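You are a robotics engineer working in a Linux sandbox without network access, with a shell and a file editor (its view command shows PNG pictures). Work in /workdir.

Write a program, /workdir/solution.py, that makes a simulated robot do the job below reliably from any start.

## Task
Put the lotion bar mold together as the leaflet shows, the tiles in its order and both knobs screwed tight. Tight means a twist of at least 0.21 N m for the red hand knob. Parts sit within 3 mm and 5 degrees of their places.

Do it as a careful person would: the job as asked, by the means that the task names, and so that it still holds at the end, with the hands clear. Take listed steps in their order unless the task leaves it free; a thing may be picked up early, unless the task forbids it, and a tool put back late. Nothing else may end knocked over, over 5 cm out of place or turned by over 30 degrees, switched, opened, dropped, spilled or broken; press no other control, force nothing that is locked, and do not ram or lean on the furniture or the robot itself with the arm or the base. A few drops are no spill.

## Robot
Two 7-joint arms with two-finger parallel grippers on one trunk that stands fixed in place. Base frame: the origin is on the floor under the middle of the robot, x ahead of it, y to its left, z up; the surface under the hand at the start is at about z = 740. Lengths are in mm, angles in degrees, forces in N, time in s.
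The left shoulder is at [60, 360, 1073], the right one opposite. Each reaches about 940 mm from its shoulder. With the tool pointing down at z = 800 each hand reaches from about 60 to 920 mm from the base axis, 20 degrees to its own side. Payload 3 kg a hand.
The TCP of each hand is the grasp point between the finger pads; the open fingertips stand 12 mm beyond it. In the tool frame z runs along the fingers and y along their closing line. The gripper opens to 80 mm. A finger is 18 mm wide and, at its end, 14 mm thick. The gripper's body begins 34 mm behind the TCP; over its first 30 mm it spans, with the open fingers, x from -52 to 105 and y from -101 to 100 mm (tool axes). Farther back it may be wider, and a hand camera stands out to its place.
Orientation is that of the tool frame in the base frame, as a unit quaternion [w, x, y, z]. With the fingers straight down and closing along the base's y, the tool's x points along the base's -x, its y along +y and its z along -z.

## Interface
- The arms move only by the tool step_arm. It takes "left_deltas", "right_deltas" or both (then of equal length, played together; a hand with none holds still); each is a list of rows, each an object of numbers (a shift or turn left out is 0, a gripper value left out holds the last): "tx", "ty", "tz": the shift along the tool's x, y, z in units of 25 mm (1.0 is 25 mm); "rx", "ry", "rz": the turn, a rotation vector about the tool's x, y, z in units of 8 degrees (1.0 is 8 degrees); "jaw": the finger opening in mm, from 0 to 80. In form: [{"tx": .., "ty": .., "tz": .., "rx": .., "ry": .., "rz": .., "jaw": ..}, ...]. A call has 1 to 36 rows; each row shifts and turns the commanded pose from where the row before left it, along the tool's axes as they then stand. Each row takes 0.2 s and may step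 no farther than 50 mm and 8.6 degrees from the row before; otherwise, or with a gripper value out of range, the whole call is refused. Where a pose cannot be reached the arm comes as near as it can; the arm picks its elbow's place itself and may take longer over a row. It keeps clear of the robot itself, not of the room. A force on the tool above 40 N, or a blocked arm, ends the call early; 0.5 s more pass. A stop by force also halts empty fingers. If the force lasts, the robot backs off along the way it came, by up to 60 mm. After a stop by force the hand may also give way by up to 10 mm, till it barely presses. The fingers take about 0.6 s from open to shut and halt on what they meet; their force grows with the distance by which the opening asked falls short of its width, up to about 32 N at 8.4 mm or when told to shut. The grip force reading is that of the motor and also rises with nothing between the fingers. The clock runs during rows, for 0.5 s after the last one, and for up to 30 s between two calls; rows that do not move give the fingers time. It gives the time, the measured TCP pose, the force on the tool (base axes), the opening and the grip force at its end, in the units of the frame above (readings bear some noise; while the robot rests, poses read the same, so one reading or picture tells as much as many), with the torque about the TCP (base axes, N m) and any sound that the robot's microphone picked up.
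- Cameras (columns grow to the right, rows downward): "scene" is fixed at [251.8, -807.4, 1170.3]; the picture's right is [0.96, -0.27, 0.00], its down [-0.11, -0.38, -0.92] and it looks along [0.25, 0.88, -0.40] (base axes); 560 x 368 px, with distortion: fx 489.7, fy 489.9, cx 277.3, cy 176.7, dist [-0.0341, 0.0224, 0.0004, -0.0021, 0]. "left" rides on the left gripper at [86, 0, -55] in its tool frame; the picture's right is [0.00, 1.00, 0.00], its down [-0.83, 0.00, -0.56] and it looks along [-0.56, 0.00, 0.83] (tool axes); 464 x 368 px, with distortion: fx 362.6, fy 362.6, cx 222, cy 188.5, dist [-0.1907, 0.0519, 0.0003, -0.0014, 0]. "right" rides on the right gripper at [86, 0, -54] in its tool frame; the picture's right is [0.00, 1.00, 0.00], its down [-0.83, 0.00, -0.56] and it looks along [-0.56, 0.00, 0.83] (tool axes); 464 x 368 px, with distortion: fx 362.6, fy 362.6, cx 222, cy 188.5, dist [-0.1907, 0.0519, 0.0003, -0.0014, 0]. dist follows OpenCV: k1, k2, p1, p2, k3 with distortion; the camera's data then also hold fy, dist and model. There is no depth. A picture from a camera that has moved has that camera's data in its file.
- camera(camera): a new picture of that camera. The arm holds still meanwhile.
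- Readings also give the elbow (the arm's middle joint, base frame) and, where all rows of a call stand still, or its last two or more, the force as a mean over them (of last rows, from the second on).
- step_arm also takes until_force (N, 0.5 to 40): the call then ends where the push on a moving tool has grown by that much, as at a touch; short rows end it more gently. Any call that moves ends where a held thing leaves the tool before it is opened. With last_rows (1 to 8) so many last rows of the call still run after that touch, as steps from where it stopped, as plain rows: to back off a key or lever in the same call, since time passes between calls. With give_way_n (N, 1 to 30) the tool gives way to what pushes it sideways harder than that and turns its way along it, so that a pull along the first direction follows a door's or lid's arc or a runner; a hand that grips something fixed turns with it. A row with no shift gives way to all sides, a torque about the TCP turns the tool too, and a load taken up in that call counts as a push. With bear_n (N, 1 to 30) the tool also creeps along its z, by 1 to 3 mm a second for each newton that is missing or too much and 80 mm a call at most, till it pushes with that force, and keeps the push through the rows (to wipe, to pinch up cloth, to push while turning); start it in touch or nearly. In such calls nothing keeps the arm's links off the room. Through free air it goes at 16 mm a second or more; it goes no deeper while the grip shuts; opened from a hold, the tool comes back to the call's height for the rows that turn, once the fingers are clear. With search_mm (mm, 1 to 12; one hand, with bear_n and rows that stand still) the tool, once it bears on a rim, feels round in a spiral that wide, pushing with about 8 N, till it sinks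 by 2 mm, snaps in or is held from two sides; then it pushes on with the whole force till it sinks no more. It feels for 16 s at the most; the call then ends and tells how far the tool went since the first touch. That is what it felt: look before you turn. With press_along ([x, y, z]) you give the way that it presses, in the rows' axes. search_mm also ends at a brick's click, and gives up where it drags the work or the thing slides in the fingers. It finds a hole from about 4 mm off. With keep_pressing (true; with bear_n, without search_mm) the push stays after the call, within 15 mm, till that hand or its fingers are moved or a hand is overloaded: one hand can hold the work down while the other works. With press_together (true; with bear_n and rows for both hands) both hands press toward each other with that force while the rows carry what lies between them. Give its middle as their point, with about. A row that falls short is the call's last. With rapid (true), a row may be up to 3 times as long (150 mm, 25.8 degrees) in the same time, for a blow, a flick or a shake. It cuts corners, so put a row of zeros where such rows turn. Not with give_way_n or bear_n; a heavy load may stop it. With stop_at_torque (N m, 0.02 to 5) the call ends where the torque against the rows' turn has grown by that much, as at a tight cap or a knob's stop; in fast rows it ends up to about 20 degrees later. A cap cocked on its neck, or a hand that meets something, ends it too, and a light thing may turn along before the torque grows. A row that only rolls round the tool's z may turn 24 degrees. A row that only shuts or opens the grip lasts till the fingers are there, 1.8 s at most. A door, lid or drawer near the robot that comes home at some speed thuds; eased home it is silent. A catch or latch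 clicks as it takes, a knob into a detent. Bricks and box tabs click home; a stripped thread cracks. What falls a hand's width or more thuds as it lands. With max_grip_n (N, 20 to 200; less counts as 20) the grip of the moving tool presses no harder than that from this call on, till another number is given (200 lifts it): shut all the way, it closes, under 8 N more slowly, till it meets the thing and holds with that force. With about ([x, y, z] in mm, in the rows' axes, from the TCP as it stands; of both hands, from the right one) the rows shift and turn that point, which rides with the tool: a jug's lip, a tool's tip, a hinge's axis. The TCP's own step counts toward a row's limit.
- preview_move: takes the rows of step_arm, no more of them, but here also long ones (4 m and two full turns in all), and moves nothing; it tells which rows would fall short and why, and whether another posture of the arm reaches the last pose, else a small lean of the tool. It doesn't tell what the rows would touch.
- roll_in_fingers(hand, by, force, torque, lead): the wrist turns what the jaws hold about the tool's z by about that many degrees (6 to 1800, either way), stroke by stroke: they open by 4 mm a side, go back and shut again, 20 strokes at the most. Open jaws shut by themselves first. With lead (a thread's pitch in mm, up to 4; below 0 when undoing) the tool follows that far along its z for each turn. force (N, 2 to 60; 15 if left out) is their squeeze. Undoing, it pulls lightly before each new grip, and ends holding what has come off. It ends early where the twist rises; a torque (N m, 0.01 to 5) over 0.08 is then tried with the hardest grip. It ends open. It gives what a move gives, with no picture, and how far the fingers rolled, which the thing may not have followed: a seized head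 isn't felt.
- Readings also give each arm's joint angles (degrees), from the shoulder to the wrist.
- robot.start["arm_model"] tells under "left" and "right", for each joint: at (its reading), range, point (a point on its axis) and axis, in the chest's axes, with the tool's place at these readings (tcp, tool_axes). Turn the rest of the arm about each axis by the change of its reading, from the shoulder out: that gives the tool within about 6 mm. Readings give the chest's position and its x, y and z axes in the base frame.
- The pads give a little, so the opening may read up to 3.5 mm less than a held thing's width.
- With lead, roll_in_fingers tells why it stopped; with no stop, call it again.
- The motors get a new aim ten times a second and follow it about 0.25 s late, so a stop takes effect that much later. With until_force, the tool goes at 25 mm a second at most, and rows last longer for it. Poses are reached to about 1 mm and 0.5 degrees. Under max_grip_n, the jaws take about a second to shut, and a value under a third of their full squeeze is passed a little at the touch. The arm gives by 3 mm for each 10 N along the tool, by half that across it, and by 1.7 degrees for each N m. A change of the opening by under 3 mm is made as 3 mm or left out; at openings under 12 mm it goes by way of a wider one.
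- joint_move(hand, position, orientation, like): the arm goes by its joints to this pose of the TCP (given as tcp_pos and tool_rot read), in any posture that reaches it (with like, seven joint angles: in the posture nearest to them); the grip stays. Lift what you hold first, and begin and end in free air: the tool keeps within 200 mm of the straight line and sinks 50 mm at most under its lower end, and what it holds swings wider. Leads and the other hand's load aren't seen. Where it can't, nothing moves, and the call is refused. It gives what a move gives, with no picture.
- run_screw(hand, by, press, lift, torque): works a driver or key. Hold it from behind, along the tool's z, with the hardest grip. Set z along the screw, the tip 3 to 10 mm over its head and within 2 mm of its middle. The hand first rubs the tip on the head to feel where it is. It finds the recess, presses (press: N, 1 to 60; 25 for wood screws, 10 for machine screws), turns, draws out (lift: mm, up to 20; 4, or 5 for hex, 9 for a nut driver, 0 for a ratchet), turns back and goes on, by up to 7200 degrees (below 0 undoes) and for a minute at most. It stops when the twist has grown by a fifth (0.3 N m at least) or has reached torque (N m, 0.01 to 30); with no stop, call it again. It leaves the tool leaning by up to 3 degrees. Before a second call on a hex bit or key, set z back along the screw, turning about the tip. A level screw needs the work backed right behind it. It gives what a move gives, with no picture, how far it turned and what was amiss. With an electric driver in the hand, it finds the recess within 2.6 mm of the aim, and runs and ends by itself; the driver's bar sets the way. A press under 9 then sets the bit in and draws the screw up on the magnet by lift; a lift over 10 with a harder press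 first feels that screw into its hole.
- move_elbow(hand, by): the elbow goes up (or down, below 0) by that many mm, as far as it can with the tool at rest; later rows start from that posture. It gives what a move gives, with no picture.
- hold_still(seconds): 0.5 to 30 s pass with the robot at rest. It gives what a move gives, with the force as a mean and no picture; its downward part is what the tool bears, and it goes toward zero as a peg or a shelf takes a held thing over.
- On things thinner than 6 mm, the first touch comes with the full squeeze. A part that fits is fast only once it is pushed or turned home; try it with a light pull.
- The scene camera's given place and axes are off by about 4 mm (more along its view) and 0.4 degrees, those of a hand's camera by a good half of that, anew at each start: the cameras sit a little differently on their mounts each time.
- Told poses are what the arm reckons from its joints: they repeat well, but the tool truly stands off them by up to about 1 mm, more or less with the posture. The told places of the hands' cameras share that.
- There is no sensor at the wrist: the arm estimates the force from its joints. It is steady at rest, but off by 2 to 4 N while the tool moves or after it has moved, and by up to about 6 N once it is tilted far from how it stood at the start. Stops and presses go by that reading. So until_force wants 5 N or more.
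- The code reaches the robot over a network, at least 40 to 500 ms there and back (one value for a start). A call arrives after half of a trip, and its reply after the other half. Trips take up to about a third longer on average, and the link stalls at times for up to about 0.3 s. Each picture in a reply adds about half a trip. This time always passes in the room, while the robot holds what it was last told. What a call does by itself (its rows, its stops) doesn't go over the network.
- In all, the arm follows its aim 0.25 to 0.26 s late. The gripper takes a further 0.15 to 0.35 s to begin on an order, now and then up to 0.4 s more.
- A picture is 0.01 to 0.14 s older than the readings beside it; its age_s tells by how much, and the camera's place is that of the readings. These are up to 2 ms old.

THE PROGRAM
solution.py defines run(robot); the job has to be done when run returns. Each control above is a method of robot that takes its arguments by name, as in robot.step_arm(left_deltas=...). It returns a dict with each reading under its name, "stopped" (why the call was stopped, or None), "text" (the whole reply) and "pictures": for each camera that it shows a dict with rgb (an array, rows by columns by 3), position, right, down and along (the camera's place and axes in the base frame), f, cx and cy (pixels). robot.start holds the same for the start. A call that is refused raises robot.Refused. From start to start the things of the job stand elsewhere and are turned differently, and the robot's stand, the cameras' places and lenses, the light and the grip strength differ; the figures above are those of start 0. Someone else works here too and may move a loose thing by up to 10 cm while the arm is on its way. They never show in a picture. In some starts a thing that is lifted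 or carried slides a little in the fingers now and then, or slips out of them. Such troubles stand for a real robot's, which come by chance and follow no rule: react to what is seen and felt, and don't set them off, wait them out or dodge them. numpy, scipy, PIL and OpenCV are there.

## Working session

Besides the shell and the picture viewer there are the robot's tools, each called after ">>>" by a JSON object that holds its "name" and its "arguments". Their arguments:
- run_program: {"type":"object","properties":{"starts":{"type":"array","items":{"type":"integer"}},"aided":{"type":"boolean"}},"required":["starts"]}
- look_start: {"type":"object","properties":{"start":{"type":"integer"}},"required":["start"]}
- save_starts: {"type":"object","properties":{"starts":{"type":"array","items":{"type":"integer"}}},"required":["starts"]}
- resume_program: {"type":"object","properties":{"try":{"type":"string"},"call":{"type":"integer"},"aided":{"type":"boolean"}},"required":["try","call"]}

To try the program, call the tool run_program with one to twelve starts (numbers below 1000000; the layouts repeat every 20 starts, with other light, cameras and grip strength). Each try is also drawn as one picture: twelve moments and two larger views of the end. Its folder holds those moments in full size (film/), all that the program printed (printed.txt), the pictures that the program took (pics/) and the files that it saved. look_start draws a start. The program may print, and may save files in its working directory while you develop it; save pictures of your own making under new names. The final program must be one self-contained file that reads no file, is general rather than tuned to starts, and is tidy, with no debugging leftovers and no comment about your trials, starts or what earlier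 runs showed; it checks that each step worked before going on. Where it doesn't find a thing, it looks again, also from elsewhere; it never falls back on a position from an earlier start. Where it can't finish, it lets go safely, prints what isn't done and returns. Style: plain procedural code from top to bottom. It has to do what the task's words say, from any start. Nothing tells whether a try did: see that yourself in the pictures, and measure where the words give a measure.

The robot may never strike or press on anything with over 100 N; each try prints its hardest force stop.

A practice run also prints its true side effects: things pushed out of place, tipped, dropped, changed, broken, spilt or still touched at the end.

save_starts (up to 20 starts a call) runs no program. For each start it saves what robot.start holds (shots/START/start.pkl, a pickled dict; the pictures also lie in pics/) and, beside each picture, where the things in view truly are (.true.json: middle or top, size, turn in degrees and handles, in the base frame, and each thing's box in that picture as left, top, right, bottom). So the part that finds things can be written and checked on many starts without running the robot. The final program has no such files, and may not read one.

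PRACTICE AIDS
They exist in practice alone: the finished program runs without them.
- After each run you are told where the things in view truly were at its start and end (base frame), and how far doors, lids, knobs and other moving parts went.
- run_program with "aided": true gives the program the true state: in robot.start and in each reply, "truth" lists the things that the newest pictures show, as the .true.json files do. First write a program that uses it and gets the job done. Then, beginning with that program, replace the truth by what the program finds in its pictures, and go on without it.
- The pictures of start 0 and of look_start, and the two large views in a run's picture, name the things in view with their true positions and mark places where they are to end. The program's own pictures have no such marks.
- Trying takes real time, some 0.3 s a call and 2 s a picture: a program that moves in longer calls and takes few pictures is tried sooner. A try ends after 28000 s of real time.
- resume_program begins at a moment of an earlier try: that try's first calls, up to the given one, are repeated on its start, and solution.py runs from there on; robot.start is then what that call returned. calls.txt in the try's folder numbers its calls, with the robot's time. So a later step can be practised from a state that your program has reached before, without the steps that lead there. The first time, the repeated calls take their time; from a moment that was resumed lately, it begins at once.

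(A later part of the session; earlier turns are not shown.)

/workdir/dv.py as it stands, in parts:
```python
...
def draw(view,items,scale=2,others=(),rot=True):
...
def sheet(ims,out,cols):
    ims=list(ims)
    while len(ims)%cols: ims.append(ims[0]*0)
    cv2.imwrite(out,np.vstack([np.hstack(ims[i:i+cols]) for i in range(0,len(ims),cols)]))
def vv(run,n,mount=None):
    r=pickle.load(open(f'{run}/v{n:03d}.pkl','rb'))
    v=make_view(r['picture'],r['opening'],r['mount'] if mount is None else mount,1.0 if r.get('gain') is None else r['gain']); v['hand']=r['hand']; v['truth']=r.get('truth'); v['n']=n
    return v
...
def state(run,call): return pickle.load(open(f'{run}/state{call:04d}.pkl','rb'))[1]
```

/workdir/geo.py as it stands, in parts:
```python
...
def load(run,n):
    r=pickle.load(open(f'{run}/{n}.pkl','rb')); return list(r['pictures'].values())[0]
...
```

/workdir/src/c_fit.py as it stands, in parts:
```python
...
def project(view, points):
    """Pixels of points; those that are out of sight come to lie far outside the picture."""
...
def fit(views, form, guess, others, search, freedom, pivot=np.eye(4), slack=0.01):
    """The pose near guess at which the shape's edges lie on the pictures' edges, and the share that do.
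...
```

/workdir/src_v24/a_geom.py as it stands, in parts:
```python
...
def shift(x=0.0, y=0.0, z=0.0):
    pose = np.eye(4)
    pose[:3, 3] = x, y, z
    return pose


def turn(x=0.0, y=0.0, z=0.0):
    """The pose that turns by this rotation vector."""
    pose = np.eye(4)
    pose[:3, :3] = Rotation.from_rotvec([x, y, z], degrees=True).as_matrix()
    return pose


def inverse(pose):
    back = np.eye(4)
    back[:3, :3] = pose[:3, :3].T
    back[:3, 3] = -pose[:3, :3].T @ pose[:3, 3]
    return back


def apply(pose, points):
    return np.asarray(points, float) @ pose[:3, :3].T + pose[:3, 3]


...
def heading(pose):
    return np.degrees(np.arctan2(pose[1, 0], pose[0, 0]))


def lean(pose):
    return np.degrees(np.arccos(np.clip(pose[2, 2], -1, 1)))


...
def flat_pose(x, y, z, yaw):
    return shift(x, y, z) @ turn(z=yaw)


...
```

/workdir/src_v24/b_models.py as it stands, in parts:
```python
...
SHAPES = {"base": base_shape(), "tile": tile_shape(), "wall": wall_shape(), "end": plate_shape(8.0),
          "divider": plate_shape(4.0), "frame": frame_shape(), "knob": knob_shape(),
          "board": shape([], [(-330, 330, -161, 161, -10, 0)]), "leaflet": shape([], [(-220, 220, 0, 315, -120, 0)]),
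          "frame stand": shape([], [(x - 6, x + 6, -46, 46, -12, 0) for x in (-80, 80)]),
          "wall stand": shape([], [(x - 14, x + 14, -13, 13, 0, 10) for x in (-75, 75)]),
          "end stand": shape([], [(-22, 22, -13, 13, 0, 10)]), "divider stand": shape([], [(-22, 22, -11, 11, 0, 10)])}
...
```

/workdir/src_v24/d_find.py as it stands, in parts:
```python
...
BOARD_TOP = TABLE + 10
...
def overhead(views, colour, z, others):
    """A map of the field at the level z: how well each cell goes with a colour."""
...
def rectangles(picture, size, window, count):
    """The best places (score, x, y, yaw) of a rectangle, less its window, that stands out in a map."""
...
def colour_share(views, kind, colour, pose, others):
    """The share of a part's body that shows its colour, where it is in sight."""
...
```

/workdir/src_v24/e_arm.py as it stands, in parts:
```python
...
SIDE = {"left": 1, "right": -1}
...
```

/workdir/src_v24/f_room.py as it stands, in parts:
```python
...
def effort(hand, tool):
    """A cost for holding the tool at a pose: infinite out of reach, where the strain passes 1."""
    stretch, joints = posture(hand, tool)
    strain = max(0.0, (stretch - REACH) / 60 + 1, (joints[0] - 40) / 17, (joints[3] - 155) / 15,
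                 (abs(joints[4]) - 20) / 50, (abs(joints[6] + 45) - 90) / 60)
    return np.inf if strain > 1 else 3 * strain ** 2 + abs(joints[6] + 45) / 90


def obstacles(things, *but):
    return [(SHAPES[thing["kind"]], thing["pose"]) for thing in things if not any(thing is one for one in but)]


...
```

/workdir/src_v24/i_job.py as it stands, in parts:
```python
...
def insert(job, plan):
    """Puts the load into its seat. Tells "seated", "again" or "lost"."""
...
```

```bash
cd /workdir && cut -c1-420 runs/025_start68/log.txt | grep -v "look\|swing" | sed -E 's/ +/ /g' | head -60; python - <<'E'
from dv import *
r='runs/025_start68'
ims=[]
for n in ('right0','right180','left0','left180'):
    p,pic=pickle.load(open(f'{r}/scene2_{n}.pkl','rb'))
    ims.append(cv2.resize(np.uint8(pic['rgb'])[:,:,::-1],None,fx=1.6,fy=1.6,interpolation=cv2.INTER_CUBIC))
sheet(ims,'tmp/a.png',2)
E
```

```text
[2 3s] move l [ 400. 380. 1060.] miss [-0.36 0.06 0. -0.34 0.11 -0. ] F [-0.6 0. -0.8] w 80.0 elb [ -64. 353. 1375.] q [ -3 -37 0 155 0 62 -4] {} 
[4 8s] move r [ 400. -380. 1060.] miss [-1.03 -0.38 -0.64 0. 0. 0. ] F [ 1. -1.1 0. ] w 80.0 elb [ -65. -354. 1374.] q [ -3 -37 0 155 0 62 -3] {} 
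[5 9s] move r [ 399.5 -380.2 1059.7] miss [-0.51 -0.19 -0.22 -0.11 0. -0. ] F [ 0.9 -1.2 0. ] w 37.6 elb [ -65. -354. 1374.] q [ -3 -37 0 155 0 62 -3] {'jaw': 38} 
[5 9s] G [[-1.0, -0.0, 0.0], [0.0, 0.0, 1.0], [-0.0, 1.0, -0.0]]
[6 13s] JM right [ 0.07 0.22 -0.04 -0.16 0.24 0.08] [ 2. 12. 21. 138. 107. 75. -62.] [201.0, -325.8, 1365.9]
[7 13s] effort 0.8117843458079737 (611.961586234662, array([31.47, 25.16, 0. , 90.65, 15.13, 90.47, 28.06]))
[9 18s] move l [ 528. 10. 1133.] miss [ 0.04 0.06 -0.3 -0.03 -0.09 -0.11] F [0.1 0.8 0.9] w 80.0 elb [ 231. 259. 1332.] q [ 30 23 1 77 15 106 32] {} 
[11 20s] move l [ 528. 10. 1083.] miss [ 0.24 0.26 -0.1 0.01 0.13 0.47] F [0.1 0.2 0. ] w 15.3 elb [ 232. 258. 1331.] q [30 23 1 84 15 99 30] {'jaw': 15} 
[12 20s] PREVIEW every row is in reach
[13 25s] move l [ 528. 10. 1013.] miss [-0.46 0.56 -0.3 0.08 0.13 -0.14] F [-0.3 1.1 1.5] w 15.3 elb [ 240. 252. 1323.] q [31 25 1 90 15 91 28] {'pace': 6, 'until_force': 8} 
[17 28s] move l [ 528. 10. 1113.] miss [-1.16 0.66 -0.5 0.08 0.13 -0.14] F [0.4 0.8 0.9] w 15.3 elb [ 231. 260. 1333.] q [ 30 23 2 80 15 103 31] {} 
[19 32s] move l [ 400. 380. 1060.] miss [ 0.94 -0.74 -0.6 -0. 0.11 0.11] F [-0.4 1.1 1. ] w 15.3 elb [ -63. 354. 1376.] q [ -3 -37 0 155 0 62 -3] {} 
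[20 36s] JM right [ 0.37 -0.38 0.36 -0.11 0. -0.23] [ 22. -16. 1. 148. 0. 48. 22.] [51.9, -361.9, 1399.0]
[20 36s] G [[1.0, 0.0, 0.0], [0.0, -0.0, 1.0], [0.0, -1.0, -0.0]]
[21 39s] JM right [ 0.17 -0.58 0.06 0.16 0.32 -0. ] [ -3. 13. 26. 138. 107. 75. 117.] [203.0, -332.0, 1365.0]
[22 39s] effort 1.2669888464796855 (384.0019296289378, array([ 45.77, -8.19, 0. , 143.07, -43.52, 30.93, -99.3 ]))
[24 44s] move l [ 432. 10. 1133.] miss [-0.66 -0.14 0. -0.14 -0.13 0.08] F [-1.2 0. -1.3] w 15.3 elb [ 44. 372. 1399.] q [ 46 -18 2 136 -30 46 -113] {} 
[26 46s] move l [ 432. 10. 1083.] miss [-0.26 0.76 0.4 0.22 0.45 0.06] F [-0.5 -0.7 -0.9] w 15.3 elb [ 57. 358. 1400.] q [ 45 -15 2 139 -34 40 -109] {'jaw': 15} 
[27 46s] PREVIEW every row is in reach
[28 51s] move l [ 432. 10. 1013.] miss [-0.16 0.56 0.1 0.22 -0.13 0.06] F [-0.8 -0.3 -0.5] w 15.3 elb [ 83. 332. 1398.] q [ 42 -8 4 143 -44 31 -99] {'pace': 6, 'until_force': 8} 
[32 54s] move l [ 432. 10. 1113.] miss [-0.16 0.26 -0.3 0.03 -0.13 -0.11] F [ 0.8 -0.1 -0.5] w 15.3 elb [ 48. 366. 1399.] q [ 45 -17 3 137 -32 43 -112] {} 
[34 59s] move l [ 400. 380. 1060.] miss [-0.26 -0.74 0.6 0.23 0.11 0. ] F [0.1 0. 1.1] w 15.3 elb [ -65. 354. 1375.] q [ -3 -37 0 155 0 62 -3] {} 
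[35 62s] JM right [-0.03 -0.38 -0.04 0.11 0. 0. ] [ 21. -16. 1. 148. 1. 48. 22.] [51.9, -361.0, 1398.9]
[37 65s] move r [ 400. -380. 1060.] miss [ 0.27 0.12 0.16 0.11 0.11 -0.11] F [ 2. -1.5 -0.4] w 37.6 elb [ -64. -353. 1375.] q [ -3 -37 0 155 0 62 -3] {} 
[38 67s] move l [ 399.9 379.6 1060.3] miss [ 0.17 0.03 0.1 -0.23 -0.06 0. ] F [-0.7 0.3 1. ] w 38.3 elb [ -64. 354. 1375.] q [ -3 -37 0 155 0 62 -3] {'jaw': 38} 
[38 67s] G [[-1.0, 0.0, 0.0], [0.0, 0.0, -1.0], [-0.0, -1.0, -0.0]]
[39 70s] JM left [ 0.24 0.06 0.2 -0. -0.08 -0.08] [ 1. 12. 21. 138. 107. 75. -62.] [201.0, 327.1, 1366.0]
[40 70s] effort 0.8117843458079737 (611.961586234662, array([31.47, 25.16, 0. , 90.65, 15.13, 90.47, 28.06]))
[42 75s] move r [ 528. -10. 1133.] miss [-0.13 -0.88 0.26 0.11 0.02 -0.03] F [ 2. -1.7 0.5] w 37.6 elb [ 232. -261. 1333.] q [ 29 23 3 77 15 106 32] {} 
[44 78s] move r [ 528. -10. 1083.] miss [-0.13 -0.68 0.26 -0.47 0.02 0.01] F [ 1.3 -1.6 0.4] w 14.6 elb [ 233. -259. 1331.] q [29 23 3 83 14 99 31] {'jaw': 15} 
[45 78s] PREVIEW every row is in reach
[46 82s] move r [ 528. -10. 1013.] miss [-0.13 -0.78 -0.14 0.11 0.13 -0.03] F [ 0.8 -1.9 1.7] w 14.6 elb [ 239. -251. 1323.] q [31 25 0 90 15 90 28] {'pace': 6, 'until_force': 8} 
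[50 85s] move r [ 528. -10. 1113.] miss [-0.13 -0.38 0.76 0.11 0.02 -0.03] F [ 1.9 -2.3 0. ] w 14.6 elb [ 230. -259. 1333.] q [ 30 23 1 80 15 103 31] {} 
[52 90s] move r [ 400. -380. 1060.] miss [ 0.87 -0.18 0.16 -0. -0.34 0.34] F [ 0.1 -0.5 0.1] w 14.6 elb [ -65. -354. 1375.] q [ -3 -37 0 155 0 62 -4] {} 
[53 93s] JM left [ 0.24 -0.14 0. 0.11 -0.11 0.23] [ 22. -16. 1. 148. 0. 48. 22.] [52.0, 362.1, 1399.0]
[53 93s] G [[1.0, 0.0, 0.0], [0.0, -0.0, -1.0], [0.0, 1.0, -0.0]]
[54 97s] JM left [ 0.14 0.36 0.3 0.16 0.16 -0.16] [ -2. 12. 24. 138. 106. 75. 118.] [202.0, 331.1, 1366.0]
[55 97s] effort 1.2669888464796855 (384.0019296289378, array([ 45.77, -8.19, 0. , 143.07, -43.52, 30.93, -99.3 ]))
[57 102s] move r [ 432. -10. 1133.] miss [ 0.07 -0.28 0.56 0.3 0.45 0.2 ] F [-0.8 -0.6 -1. ] w 14.6 elb [ 46. -373. 1399.] q [ 47 -18 1 136 -30 46 -114] {} 
[59 104s] move r [ 432. -10. 1083.] miss [-0.03 -0.18 0.16 0.3 -0.13 0.2 ] F [ 0.5 -0.6 1.6] w 14.6 elb [ 57. -359. 1400.] q [ 45 -15 2 140 -35 39 -108] {'jaw': 15} 
[60 104s] PREVIEW every row is in reach
[61 108s] move r [ 432. -10. 1013.] miss [-0.33 -0.18 -0.54 -0.25 -0.02 0.05] F [ 0. -1.2 0.6] w 14.6 elb [ 85. -331. 1397.] q [ 42 -8 3 143 -44 31 -99] {'pace': 6, 'until_force': 8} 
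[65 111s] move r [ 432. -10. 1113.] miss [ 0.07 0.32 0.16 -0.14 -0.02 0.08] F [ 0.1 -0.9 0.3] w 14.6 elb [ 49. -365. 1399.] q [ 45 -17 3 137 -32 43 -112] {} 
[67 116s] move r [ 400. -380. 1060.] miss [-0.13 0.02 -0.34 0. 0. 0. ] F [ 1.2 -0.3 0.3] w 14.6 elb [ -65. -356. 1375.] q [ -2 -37 -1 155 -1 62 -3] {} 
[68 119s] JM left [-0.16 -0.34 -0.1 -0.23 0. -0.11] [ 21. -16. 1. 148. 1. 48. 22.] [50.9, 362.1, 1399.0]
```

View /workdir/tmp/a.png

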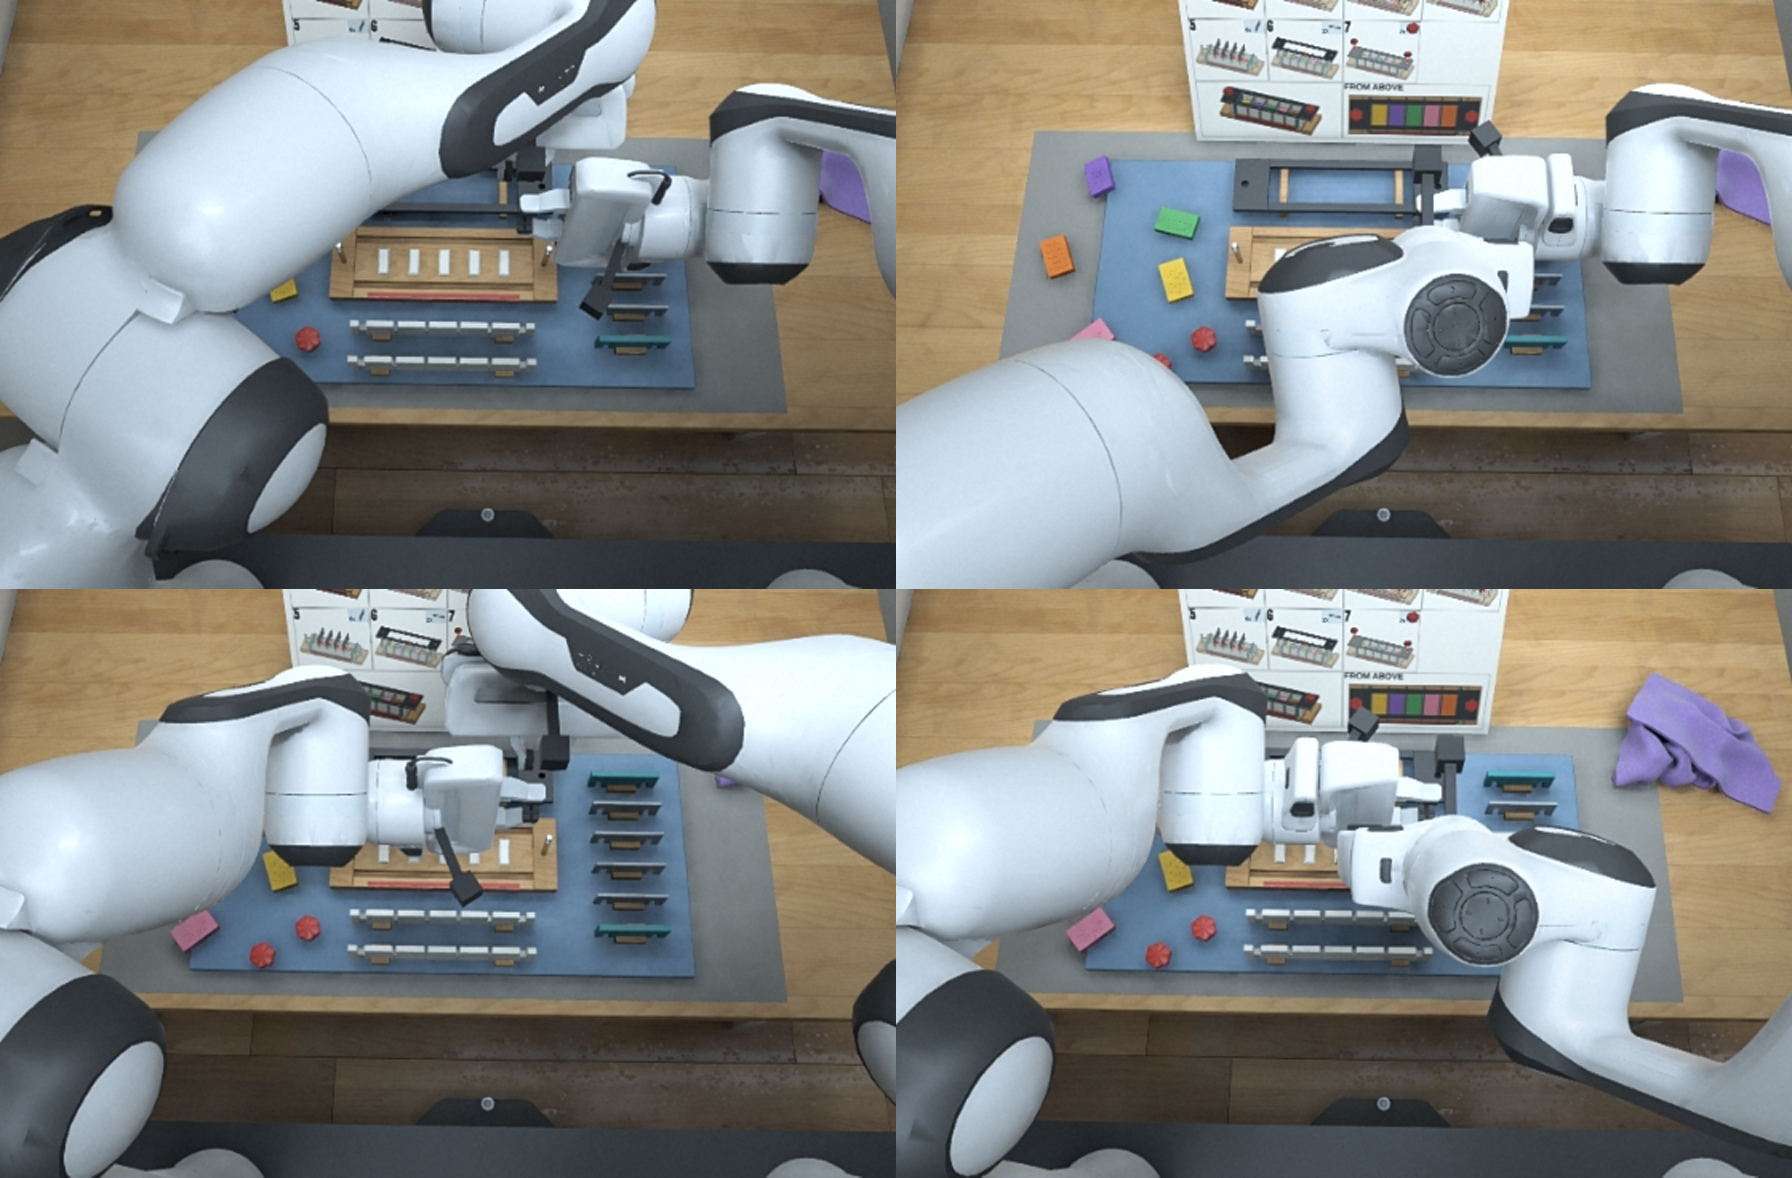

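```bash
cd /workdir && ls runs/025_start68 | tr '\n' ' '; python - <<'E'
from dv import *
r='runs/025_start68'
ims=[]
B=[(-22,22,-101,101,-70,-34),(-53,-22,-40,40,-70,-44),(22,112,-25,25,-70,-50)]
def wire(v,im,pose,box,sc,col):
    c=np.array(list(itertools.product(*np.reshape(box,(3,2)))),float)
    for a,b in itertools.combinations(c,2):
        if (a!=b).sum()==1:
            pts=apply(pose,np.linspace(a,b,30)); l=apply(inverse(v['camera']),pts); ok=(l[:,2]>10)&(np.abs(l[:,:2]).max(1)<l[:,2])
            p=project(v,pts)[ok]
            if len(p)>1: cv2.polylines(im,[np.int32(p*sc)],False,col,1,cv2.LINE_AA)
for n in (0,1,2,3,4,6):
    v=vv(r,n); im=draw(v,[],1.25,rot=False)
    try:
        A=pickle.load(open(f'{r}/a{n}.pkl','rb'))
        for b,c in zip(B,((0,255,0),(0,0,255),(255,255,0))): wire(v,im,A,b,1.25,c)
    except FileNotFoundError: pass
    ims.append(cv2.rotate(im,cv2.ROTATE_180))
sheet(ims,'tmp/a.png',3)
E
```

```text
a0.pkl a1.pkl a10.pkl a12.pkl a13.pkl a14.pkl a2.pkl a4.pkl a5.pkl a6.pkl a8.pkl a9.pkl calls.txt film film.png fits.pkl log.txt pics printed.txt scene2_left0.pkl scene2_left180.pkl scene2_right0.pkl scene2_right180.pkl scene_left0.pkl scene_left180.pkl scene_right0.pkl scene_right180.pkl solution.py v000.pkl v001.pkl v002.pkl v003.pkl v004.pkl v005.pkl v006.pkl v007.pkl v008.pkl v009.pkl v010.pkl v011.pkl v012.pkl v013.pkl v014.pkl v015.pkl 
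```

View /workdir/tmp/a.png

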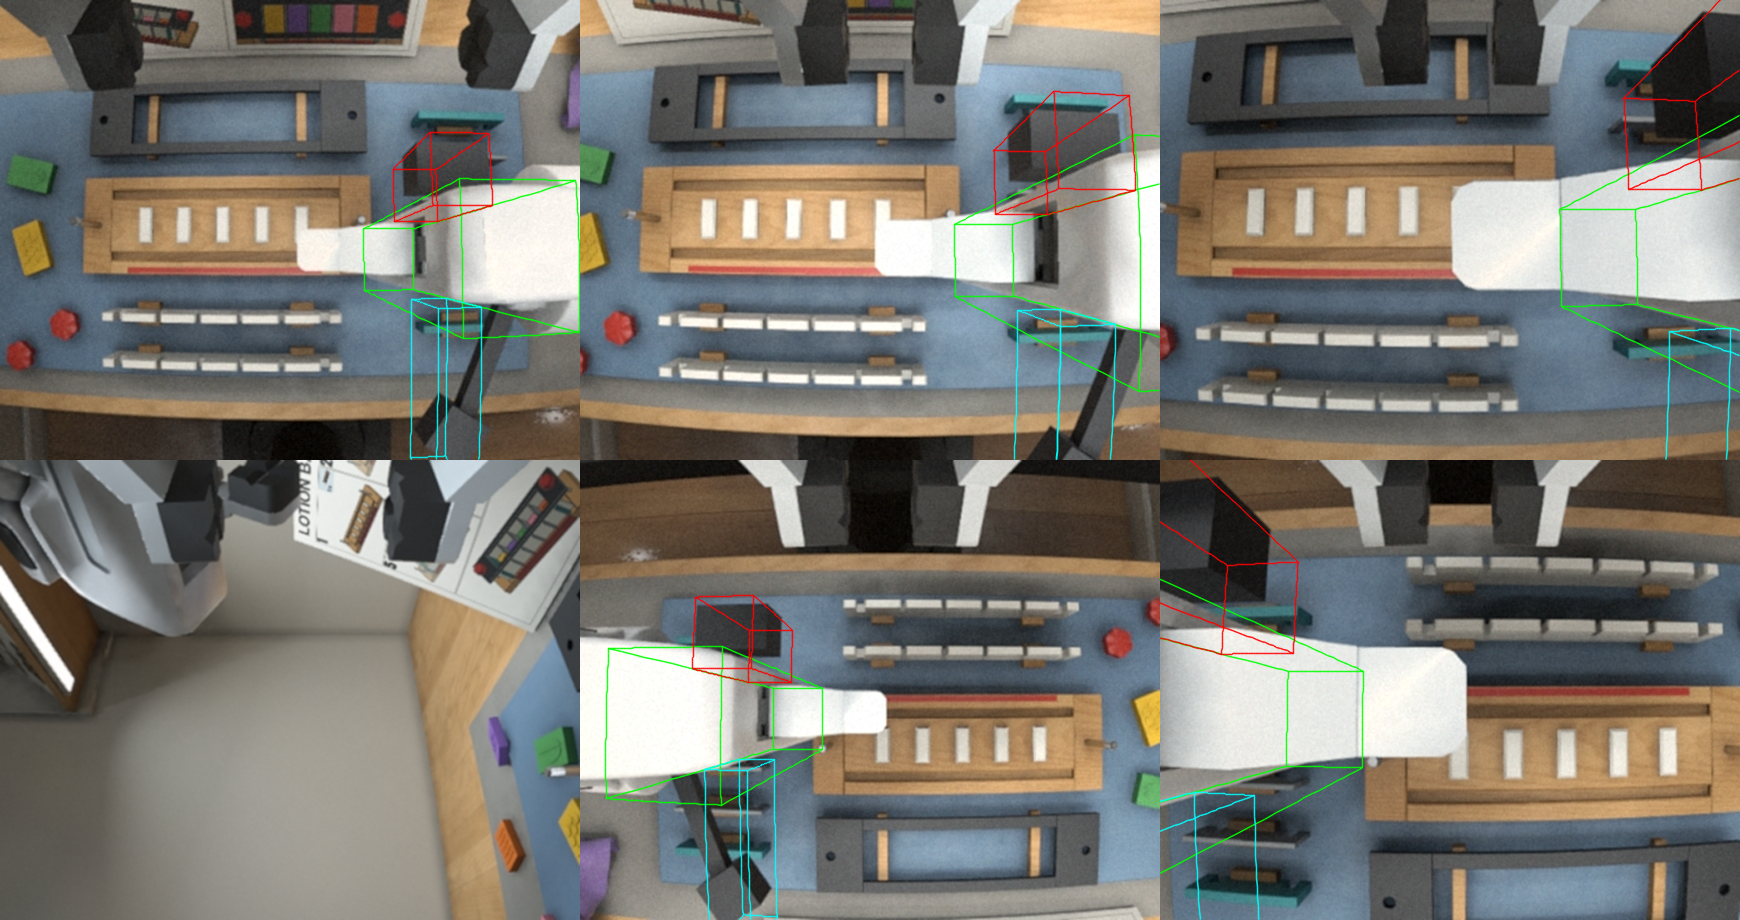

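```bash
cd /workdir && cat > tmp/t3.py <<'E'
import sys; sys.path.insert(0,'/workdir')
from dv import *
def S(p): return f"{p[:3,3].round(1)} h{heading(p):.1f} l{lean(p):.1f} pitch{np.degrees(np.arcsin(p[2,0])):.1f}"
ims=[]
for r,call,ns in (('runs/024_start68',395,range(113,123)),('runs/024_start68',395,range(97,107))):
    job=state(r,call); views=[vv(r,n) for n in ns]
    others=obstacles([t for t in job['things'] if t['kind'] in ('leaflet','base','wall') or t['seat'] is not None])
    t=time.time()
    pic=overhead(views,'pale',BOARD_TOP+10,others); ims.append(cv2.cvtColor(np.uint8(np.clip(pic,0,1)*255),cv2.COLOR_GRAY2BGR))
    for score,x,y,yaw in rectangles(pic,(92,38),(0,0),4):
        print(round(score,2),round(x),round(y),yaw)
        for flip in (0,180):
            g=flat_pose(x,y,BOARD_TOP+8,yaw+flip)@turn(x=90)@shift(z=-19)
            p,s=fit(views,SHAPES['divider'],g,others,(6,12,6,0,0,10),(5,5,5,10,10,10),shift(z=19),0.8)
            print('    ',S(p@shift(z=19)),round(s,2),round(colour_share(views,'divider','pale',p,others),2))
    print(time.time()-t)
sheet(ims,'tmp/a.png',1)
E
python tmp/t3.py; ls runs/023_start53/state*; grep FOUND runs/023_start53/log.txt | cut -c1-150; python - <<'E'
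from dv import *
for kind,H in (('divider',38),('end',38),('wall',44)):
    grip=shift(-8,0,H-6)@turn(y=-30)@turn(x=180)
    for bx,by,hd in ((503,-13,-90),(511,90,-90),(516,-48,-90),(661,40,-90),(640,140,-90),(620,-60,-90)):
        base=flat_pose(bx,by,750,hd)
        seats={'divider':[flat_pose(u,0,20,90) for u in (-60,60)],'end':[flat_pose(u,0,20,90) for u in (-102,102)],'wall':[shift(0,v,14) for v in (-32,32)]}[kind]
        print(kind,bx,by,[[[round(effort(h,base@s@turn(z=a)@grip),1) for a in (0,180)] for s in seats] for h in SIDE])
E
```

```text
0.51 466 -121 86.95652173913044
     [ 465.4 -120.2  763.3] h87.6 l89.7 pitch-10.4 0.92 1.0
     [ 465.8 -120.   763. ] h-92.7 l91.5 pitch10.5 0.7 0.97
0.33 682 -127 100.0
     [ 684.1 -124.9  758. ] h91.8 l88.6 pitch-0.9 0.26 1.0
     [ 685.  -125.3  759. ] h-86.7 l95.8 pitch-2.1 0.35 1.0
0.33 336 101 91.30434782608695
     [328.2 101.6 759.2] h94.1 l89.7 pitch0.6 0.06 0.63
     [328.7 101.2 759.2] h-88.0 l90.1 pitch0.2 0.08 0.68
0.32 337 235 86.95652173913044
     [333.4 235.  756.9] h89.6 l93.7 pitch2.1 0.25 0.74
     [333.9 236.4 757.1] h-90.8 l86.1 pitch-2.9 0.31 0.77
2.762552261352539
0.43 464 -121 82.6086956521739
     [ 464.5 -120.9  762.7] h83.7 l89.3 pitch-9.8 0.87 1.0
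     [ 465.2 -120.9  762.5] h-96.3 l91.6 pitch10.1 0.66 0.95
0.32 672 105 91.30434782608695
     [673.4 108.4 761.1] h90.8 l84.9 pitch3.3 0.48 1.0
     [674.7 108.5 758.7] h-90.2 l94.8 pitch-0.3 0.41 1.0
0.3 338 -81 86.95652173913044
     [333.5 -80.6 757.2] h89.9 l93.8 pitch0.9 0.34 0.76
     [333.9 -81.9 757. ] h-90.3 l85.1 pitch-1.5 0.41 0.81
0.3 342 40 91.30434782608695
     [336.8  40.5 759.2] h94.9 l89.4 pitch-1.5 0.18 0.76
     [334.   39.8 758.9] h-90.0 l90.9 pitch1.3 0.24 0.78
2.5937085151672363
runs/023_start53/state0039.pkl
runs/023_start53/state0066.pkl
runs/023_start53/state0091.pkl
runs/023_start53/state0114.pkl
runs/023_start53/state0141.pkl
runs/023_start53/state0270.pkl
runs/023_start53/state0292.pkl
runs/023_start53/state0311.pkl
runs/023_start53/state0337.pkl
runs/023_start53/state0356.pkl
runs/023_start53/state0426.pkl
runs/023_start53/state0445.pkl
runs/023_start53/state0464.pkl
[39 59s] FOUND dark frame [618 -15 763]; pale wall [412 -13 750]; pale wall [366 -12 750]; teal end [ 398 -258  750]; teal end [ 613 -259  750]; pale 
[194 347s] FOUND dark frame [616 -15 764]; pale wall [411 -14 750]; pale wall [365 -13 750]; teal end [ 613 -259  750]; teal end [ 397 -258  750]; pal
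[244 440s] FOUND dark frame [618 -14 763]; pale wall [412 -12 750]; pale wall [365 -12 750]; teal end [ 397 -257  750]; teal end [ 612 -259  750]; pal
[405 749s] FOUND dark frame [617 -15 764]; pale divider [ 527 -259  750]; pale divider [ 570 -259  750]; pale divider [ 483 -259  750]; red knob [428 
[499 934s] FOUND dark frame [615 -15 764]; red knob [352 190 750]; red knob [429 197 749]
[533 987s] FOUND dark frame [617 -14 763]; red knob [429 196 750]; red knob [353 190 752]
[567 1044s] FOUND dark frame [617 -16 764]; red knob [428 195 748]; red knob [352 190 747]
[601 1096s] FOUND dark frame [617 -14 763]; red knob [351 190 750]; red knob [429 197 750]
[635 1150s] FOUND dark frame [618 -15 762]; red knob [352 189 751]; red knob [429 196 751]
[669 1204s] FOUND dark frame [616 -15 763]; red knob [352 189 750]; red knob [428 196 750]
[703 1254s] FOUND dark frame [618 -14 763]; red knob [352 190 751]; red knob [428 197 750]
[737 1308s] FOUND dark frame [617 -15 764]; red knob [352 190 749]; red knob [429 196 750]
divider 503 -13 [[[inf, np.float64(0.7)], [np.float64(2.5), np.float64(0.8)]], [[np.float64(2.7), np.float64(0.8)], [inf, np.float64(0.7)]]]
divider 511 90 [[[inf, np.float64(0.6)], [inf, np.float64(0.7)]], [[np.float64(1.9), np.float64(2.3)], [np.float64(2.8), np.float64(0.8)]]]
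divider 516 -48 [[[np.float64(3.2), np.float64(0.8)], [np.float64(2.2), np.float64(1.1)]], [[np.float64(2.9), np.float64(0.8)], [inf, np.float64(0.7)]]]
divider 661 40 [[[np.float64(1.3), np.float64(2.2)], [np.float64(1.6), inf]], [[np.float64(1.4), inf], [np.float64(1.6), inf]]]
divider 640 140 [[[np.float64(1.3), np.float64(0.6)], [np.float64(1.5), np.float64(1.5)]], [[np.float64(1.1), inf], [np.float64(1.6), inf]]]
divider 620 -60 [[[np.float64(1.9), np.float64(2.5)], [np.float64(1.6), inf]], [[np.float64(1.9), np.float64(2.5)], [np.float64(1.7), np.float64(0.7)]]]
end 503 -13 [[[inf, np.float64(0.7)], [np.float64(2.2), np.float64(1.0)]], [[np.float64(2.4), np.float64(0.8)], [inf, np.float64(0.7)]]]
end 511 90 [[[inf, np.float64(0.6)], [np.float64(3.0), np.float64(0.8)]], [[np.float64(2.3), inf], [np.float64(3.2), np.float64(0.8)]]]
end 516 -48 [[[inf, np.float64(0.7)], [np.float64(1.8), np.float64(2.6)]], [[np.float64(2.6), np.float64(0.8)], [inf, np.float64(0.6)]]]
end 661 40 [[[np.float64(1.2), np.float64(1.4)], [np.float64(1.6), inf]], [[np.float64(1.3), inf], [np.float64(1.4), np.float64(3.4)]]]
end 640 140 [[[np.float64(1.3), np.float64(0.6)], [np.float64(1.6), np.float64(2.6)]], [[np.float64(2.9), inf], [np.float64(1.7), inf]]]
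end 620 -60 [[[np.float64(1.8), np.float64(1.3)], [np.float64(1.4), inf]], [[np.float64(1.8), inf], [np.float64(1.8), np.float64(0.6)]]]
wall 503 -13 [[[np.float64(4.2), np.float64(0.9)], [np.float64(3.4), np.float64(0.3)]], [[np.float64(0.6), inf], [np.float64(0.2), np.float64(3.5)]]]
wall 511 90 [[[inf, np.float64(0.3)], [np.float64(3.4), np.float64(0.2)]], [[np.float64(1.8), np.float64(3.6)], [np.float64(0.9), np.float64(3.1)]]]
wall 516 -48 [[[np.float64(3.8), np.float64(1.2)], [np.float64(3.2), np.float64(0.5)]], [[np.float64(0.3), inf], [np.float64(0.2), np.float64(3.4)]]]
wall 661 40 [[[np.float64(2.7), np.float64(0.1)], [np.float64(2.2), np.float64(1.8)]], [[np.float64(1.9), np.float64(2.6)], [inf, np.float64(2.7)]]]
wall 640 140 [[[np.float64(2.7), np.float64(0.2)], [np.float64(2.3), np.float64(0.1)]], [[inf, np.float64(3.3)], [inf, np.float64(3.6)]]]
wall 620 -60 [[[np.float64(2.8), np.float64(0.9)], [np.float64(2.6), inf]], [[np.float64(0.1), np.float64(3.0)], [np.float64(0.1), np.float64(2.5)]]]
```

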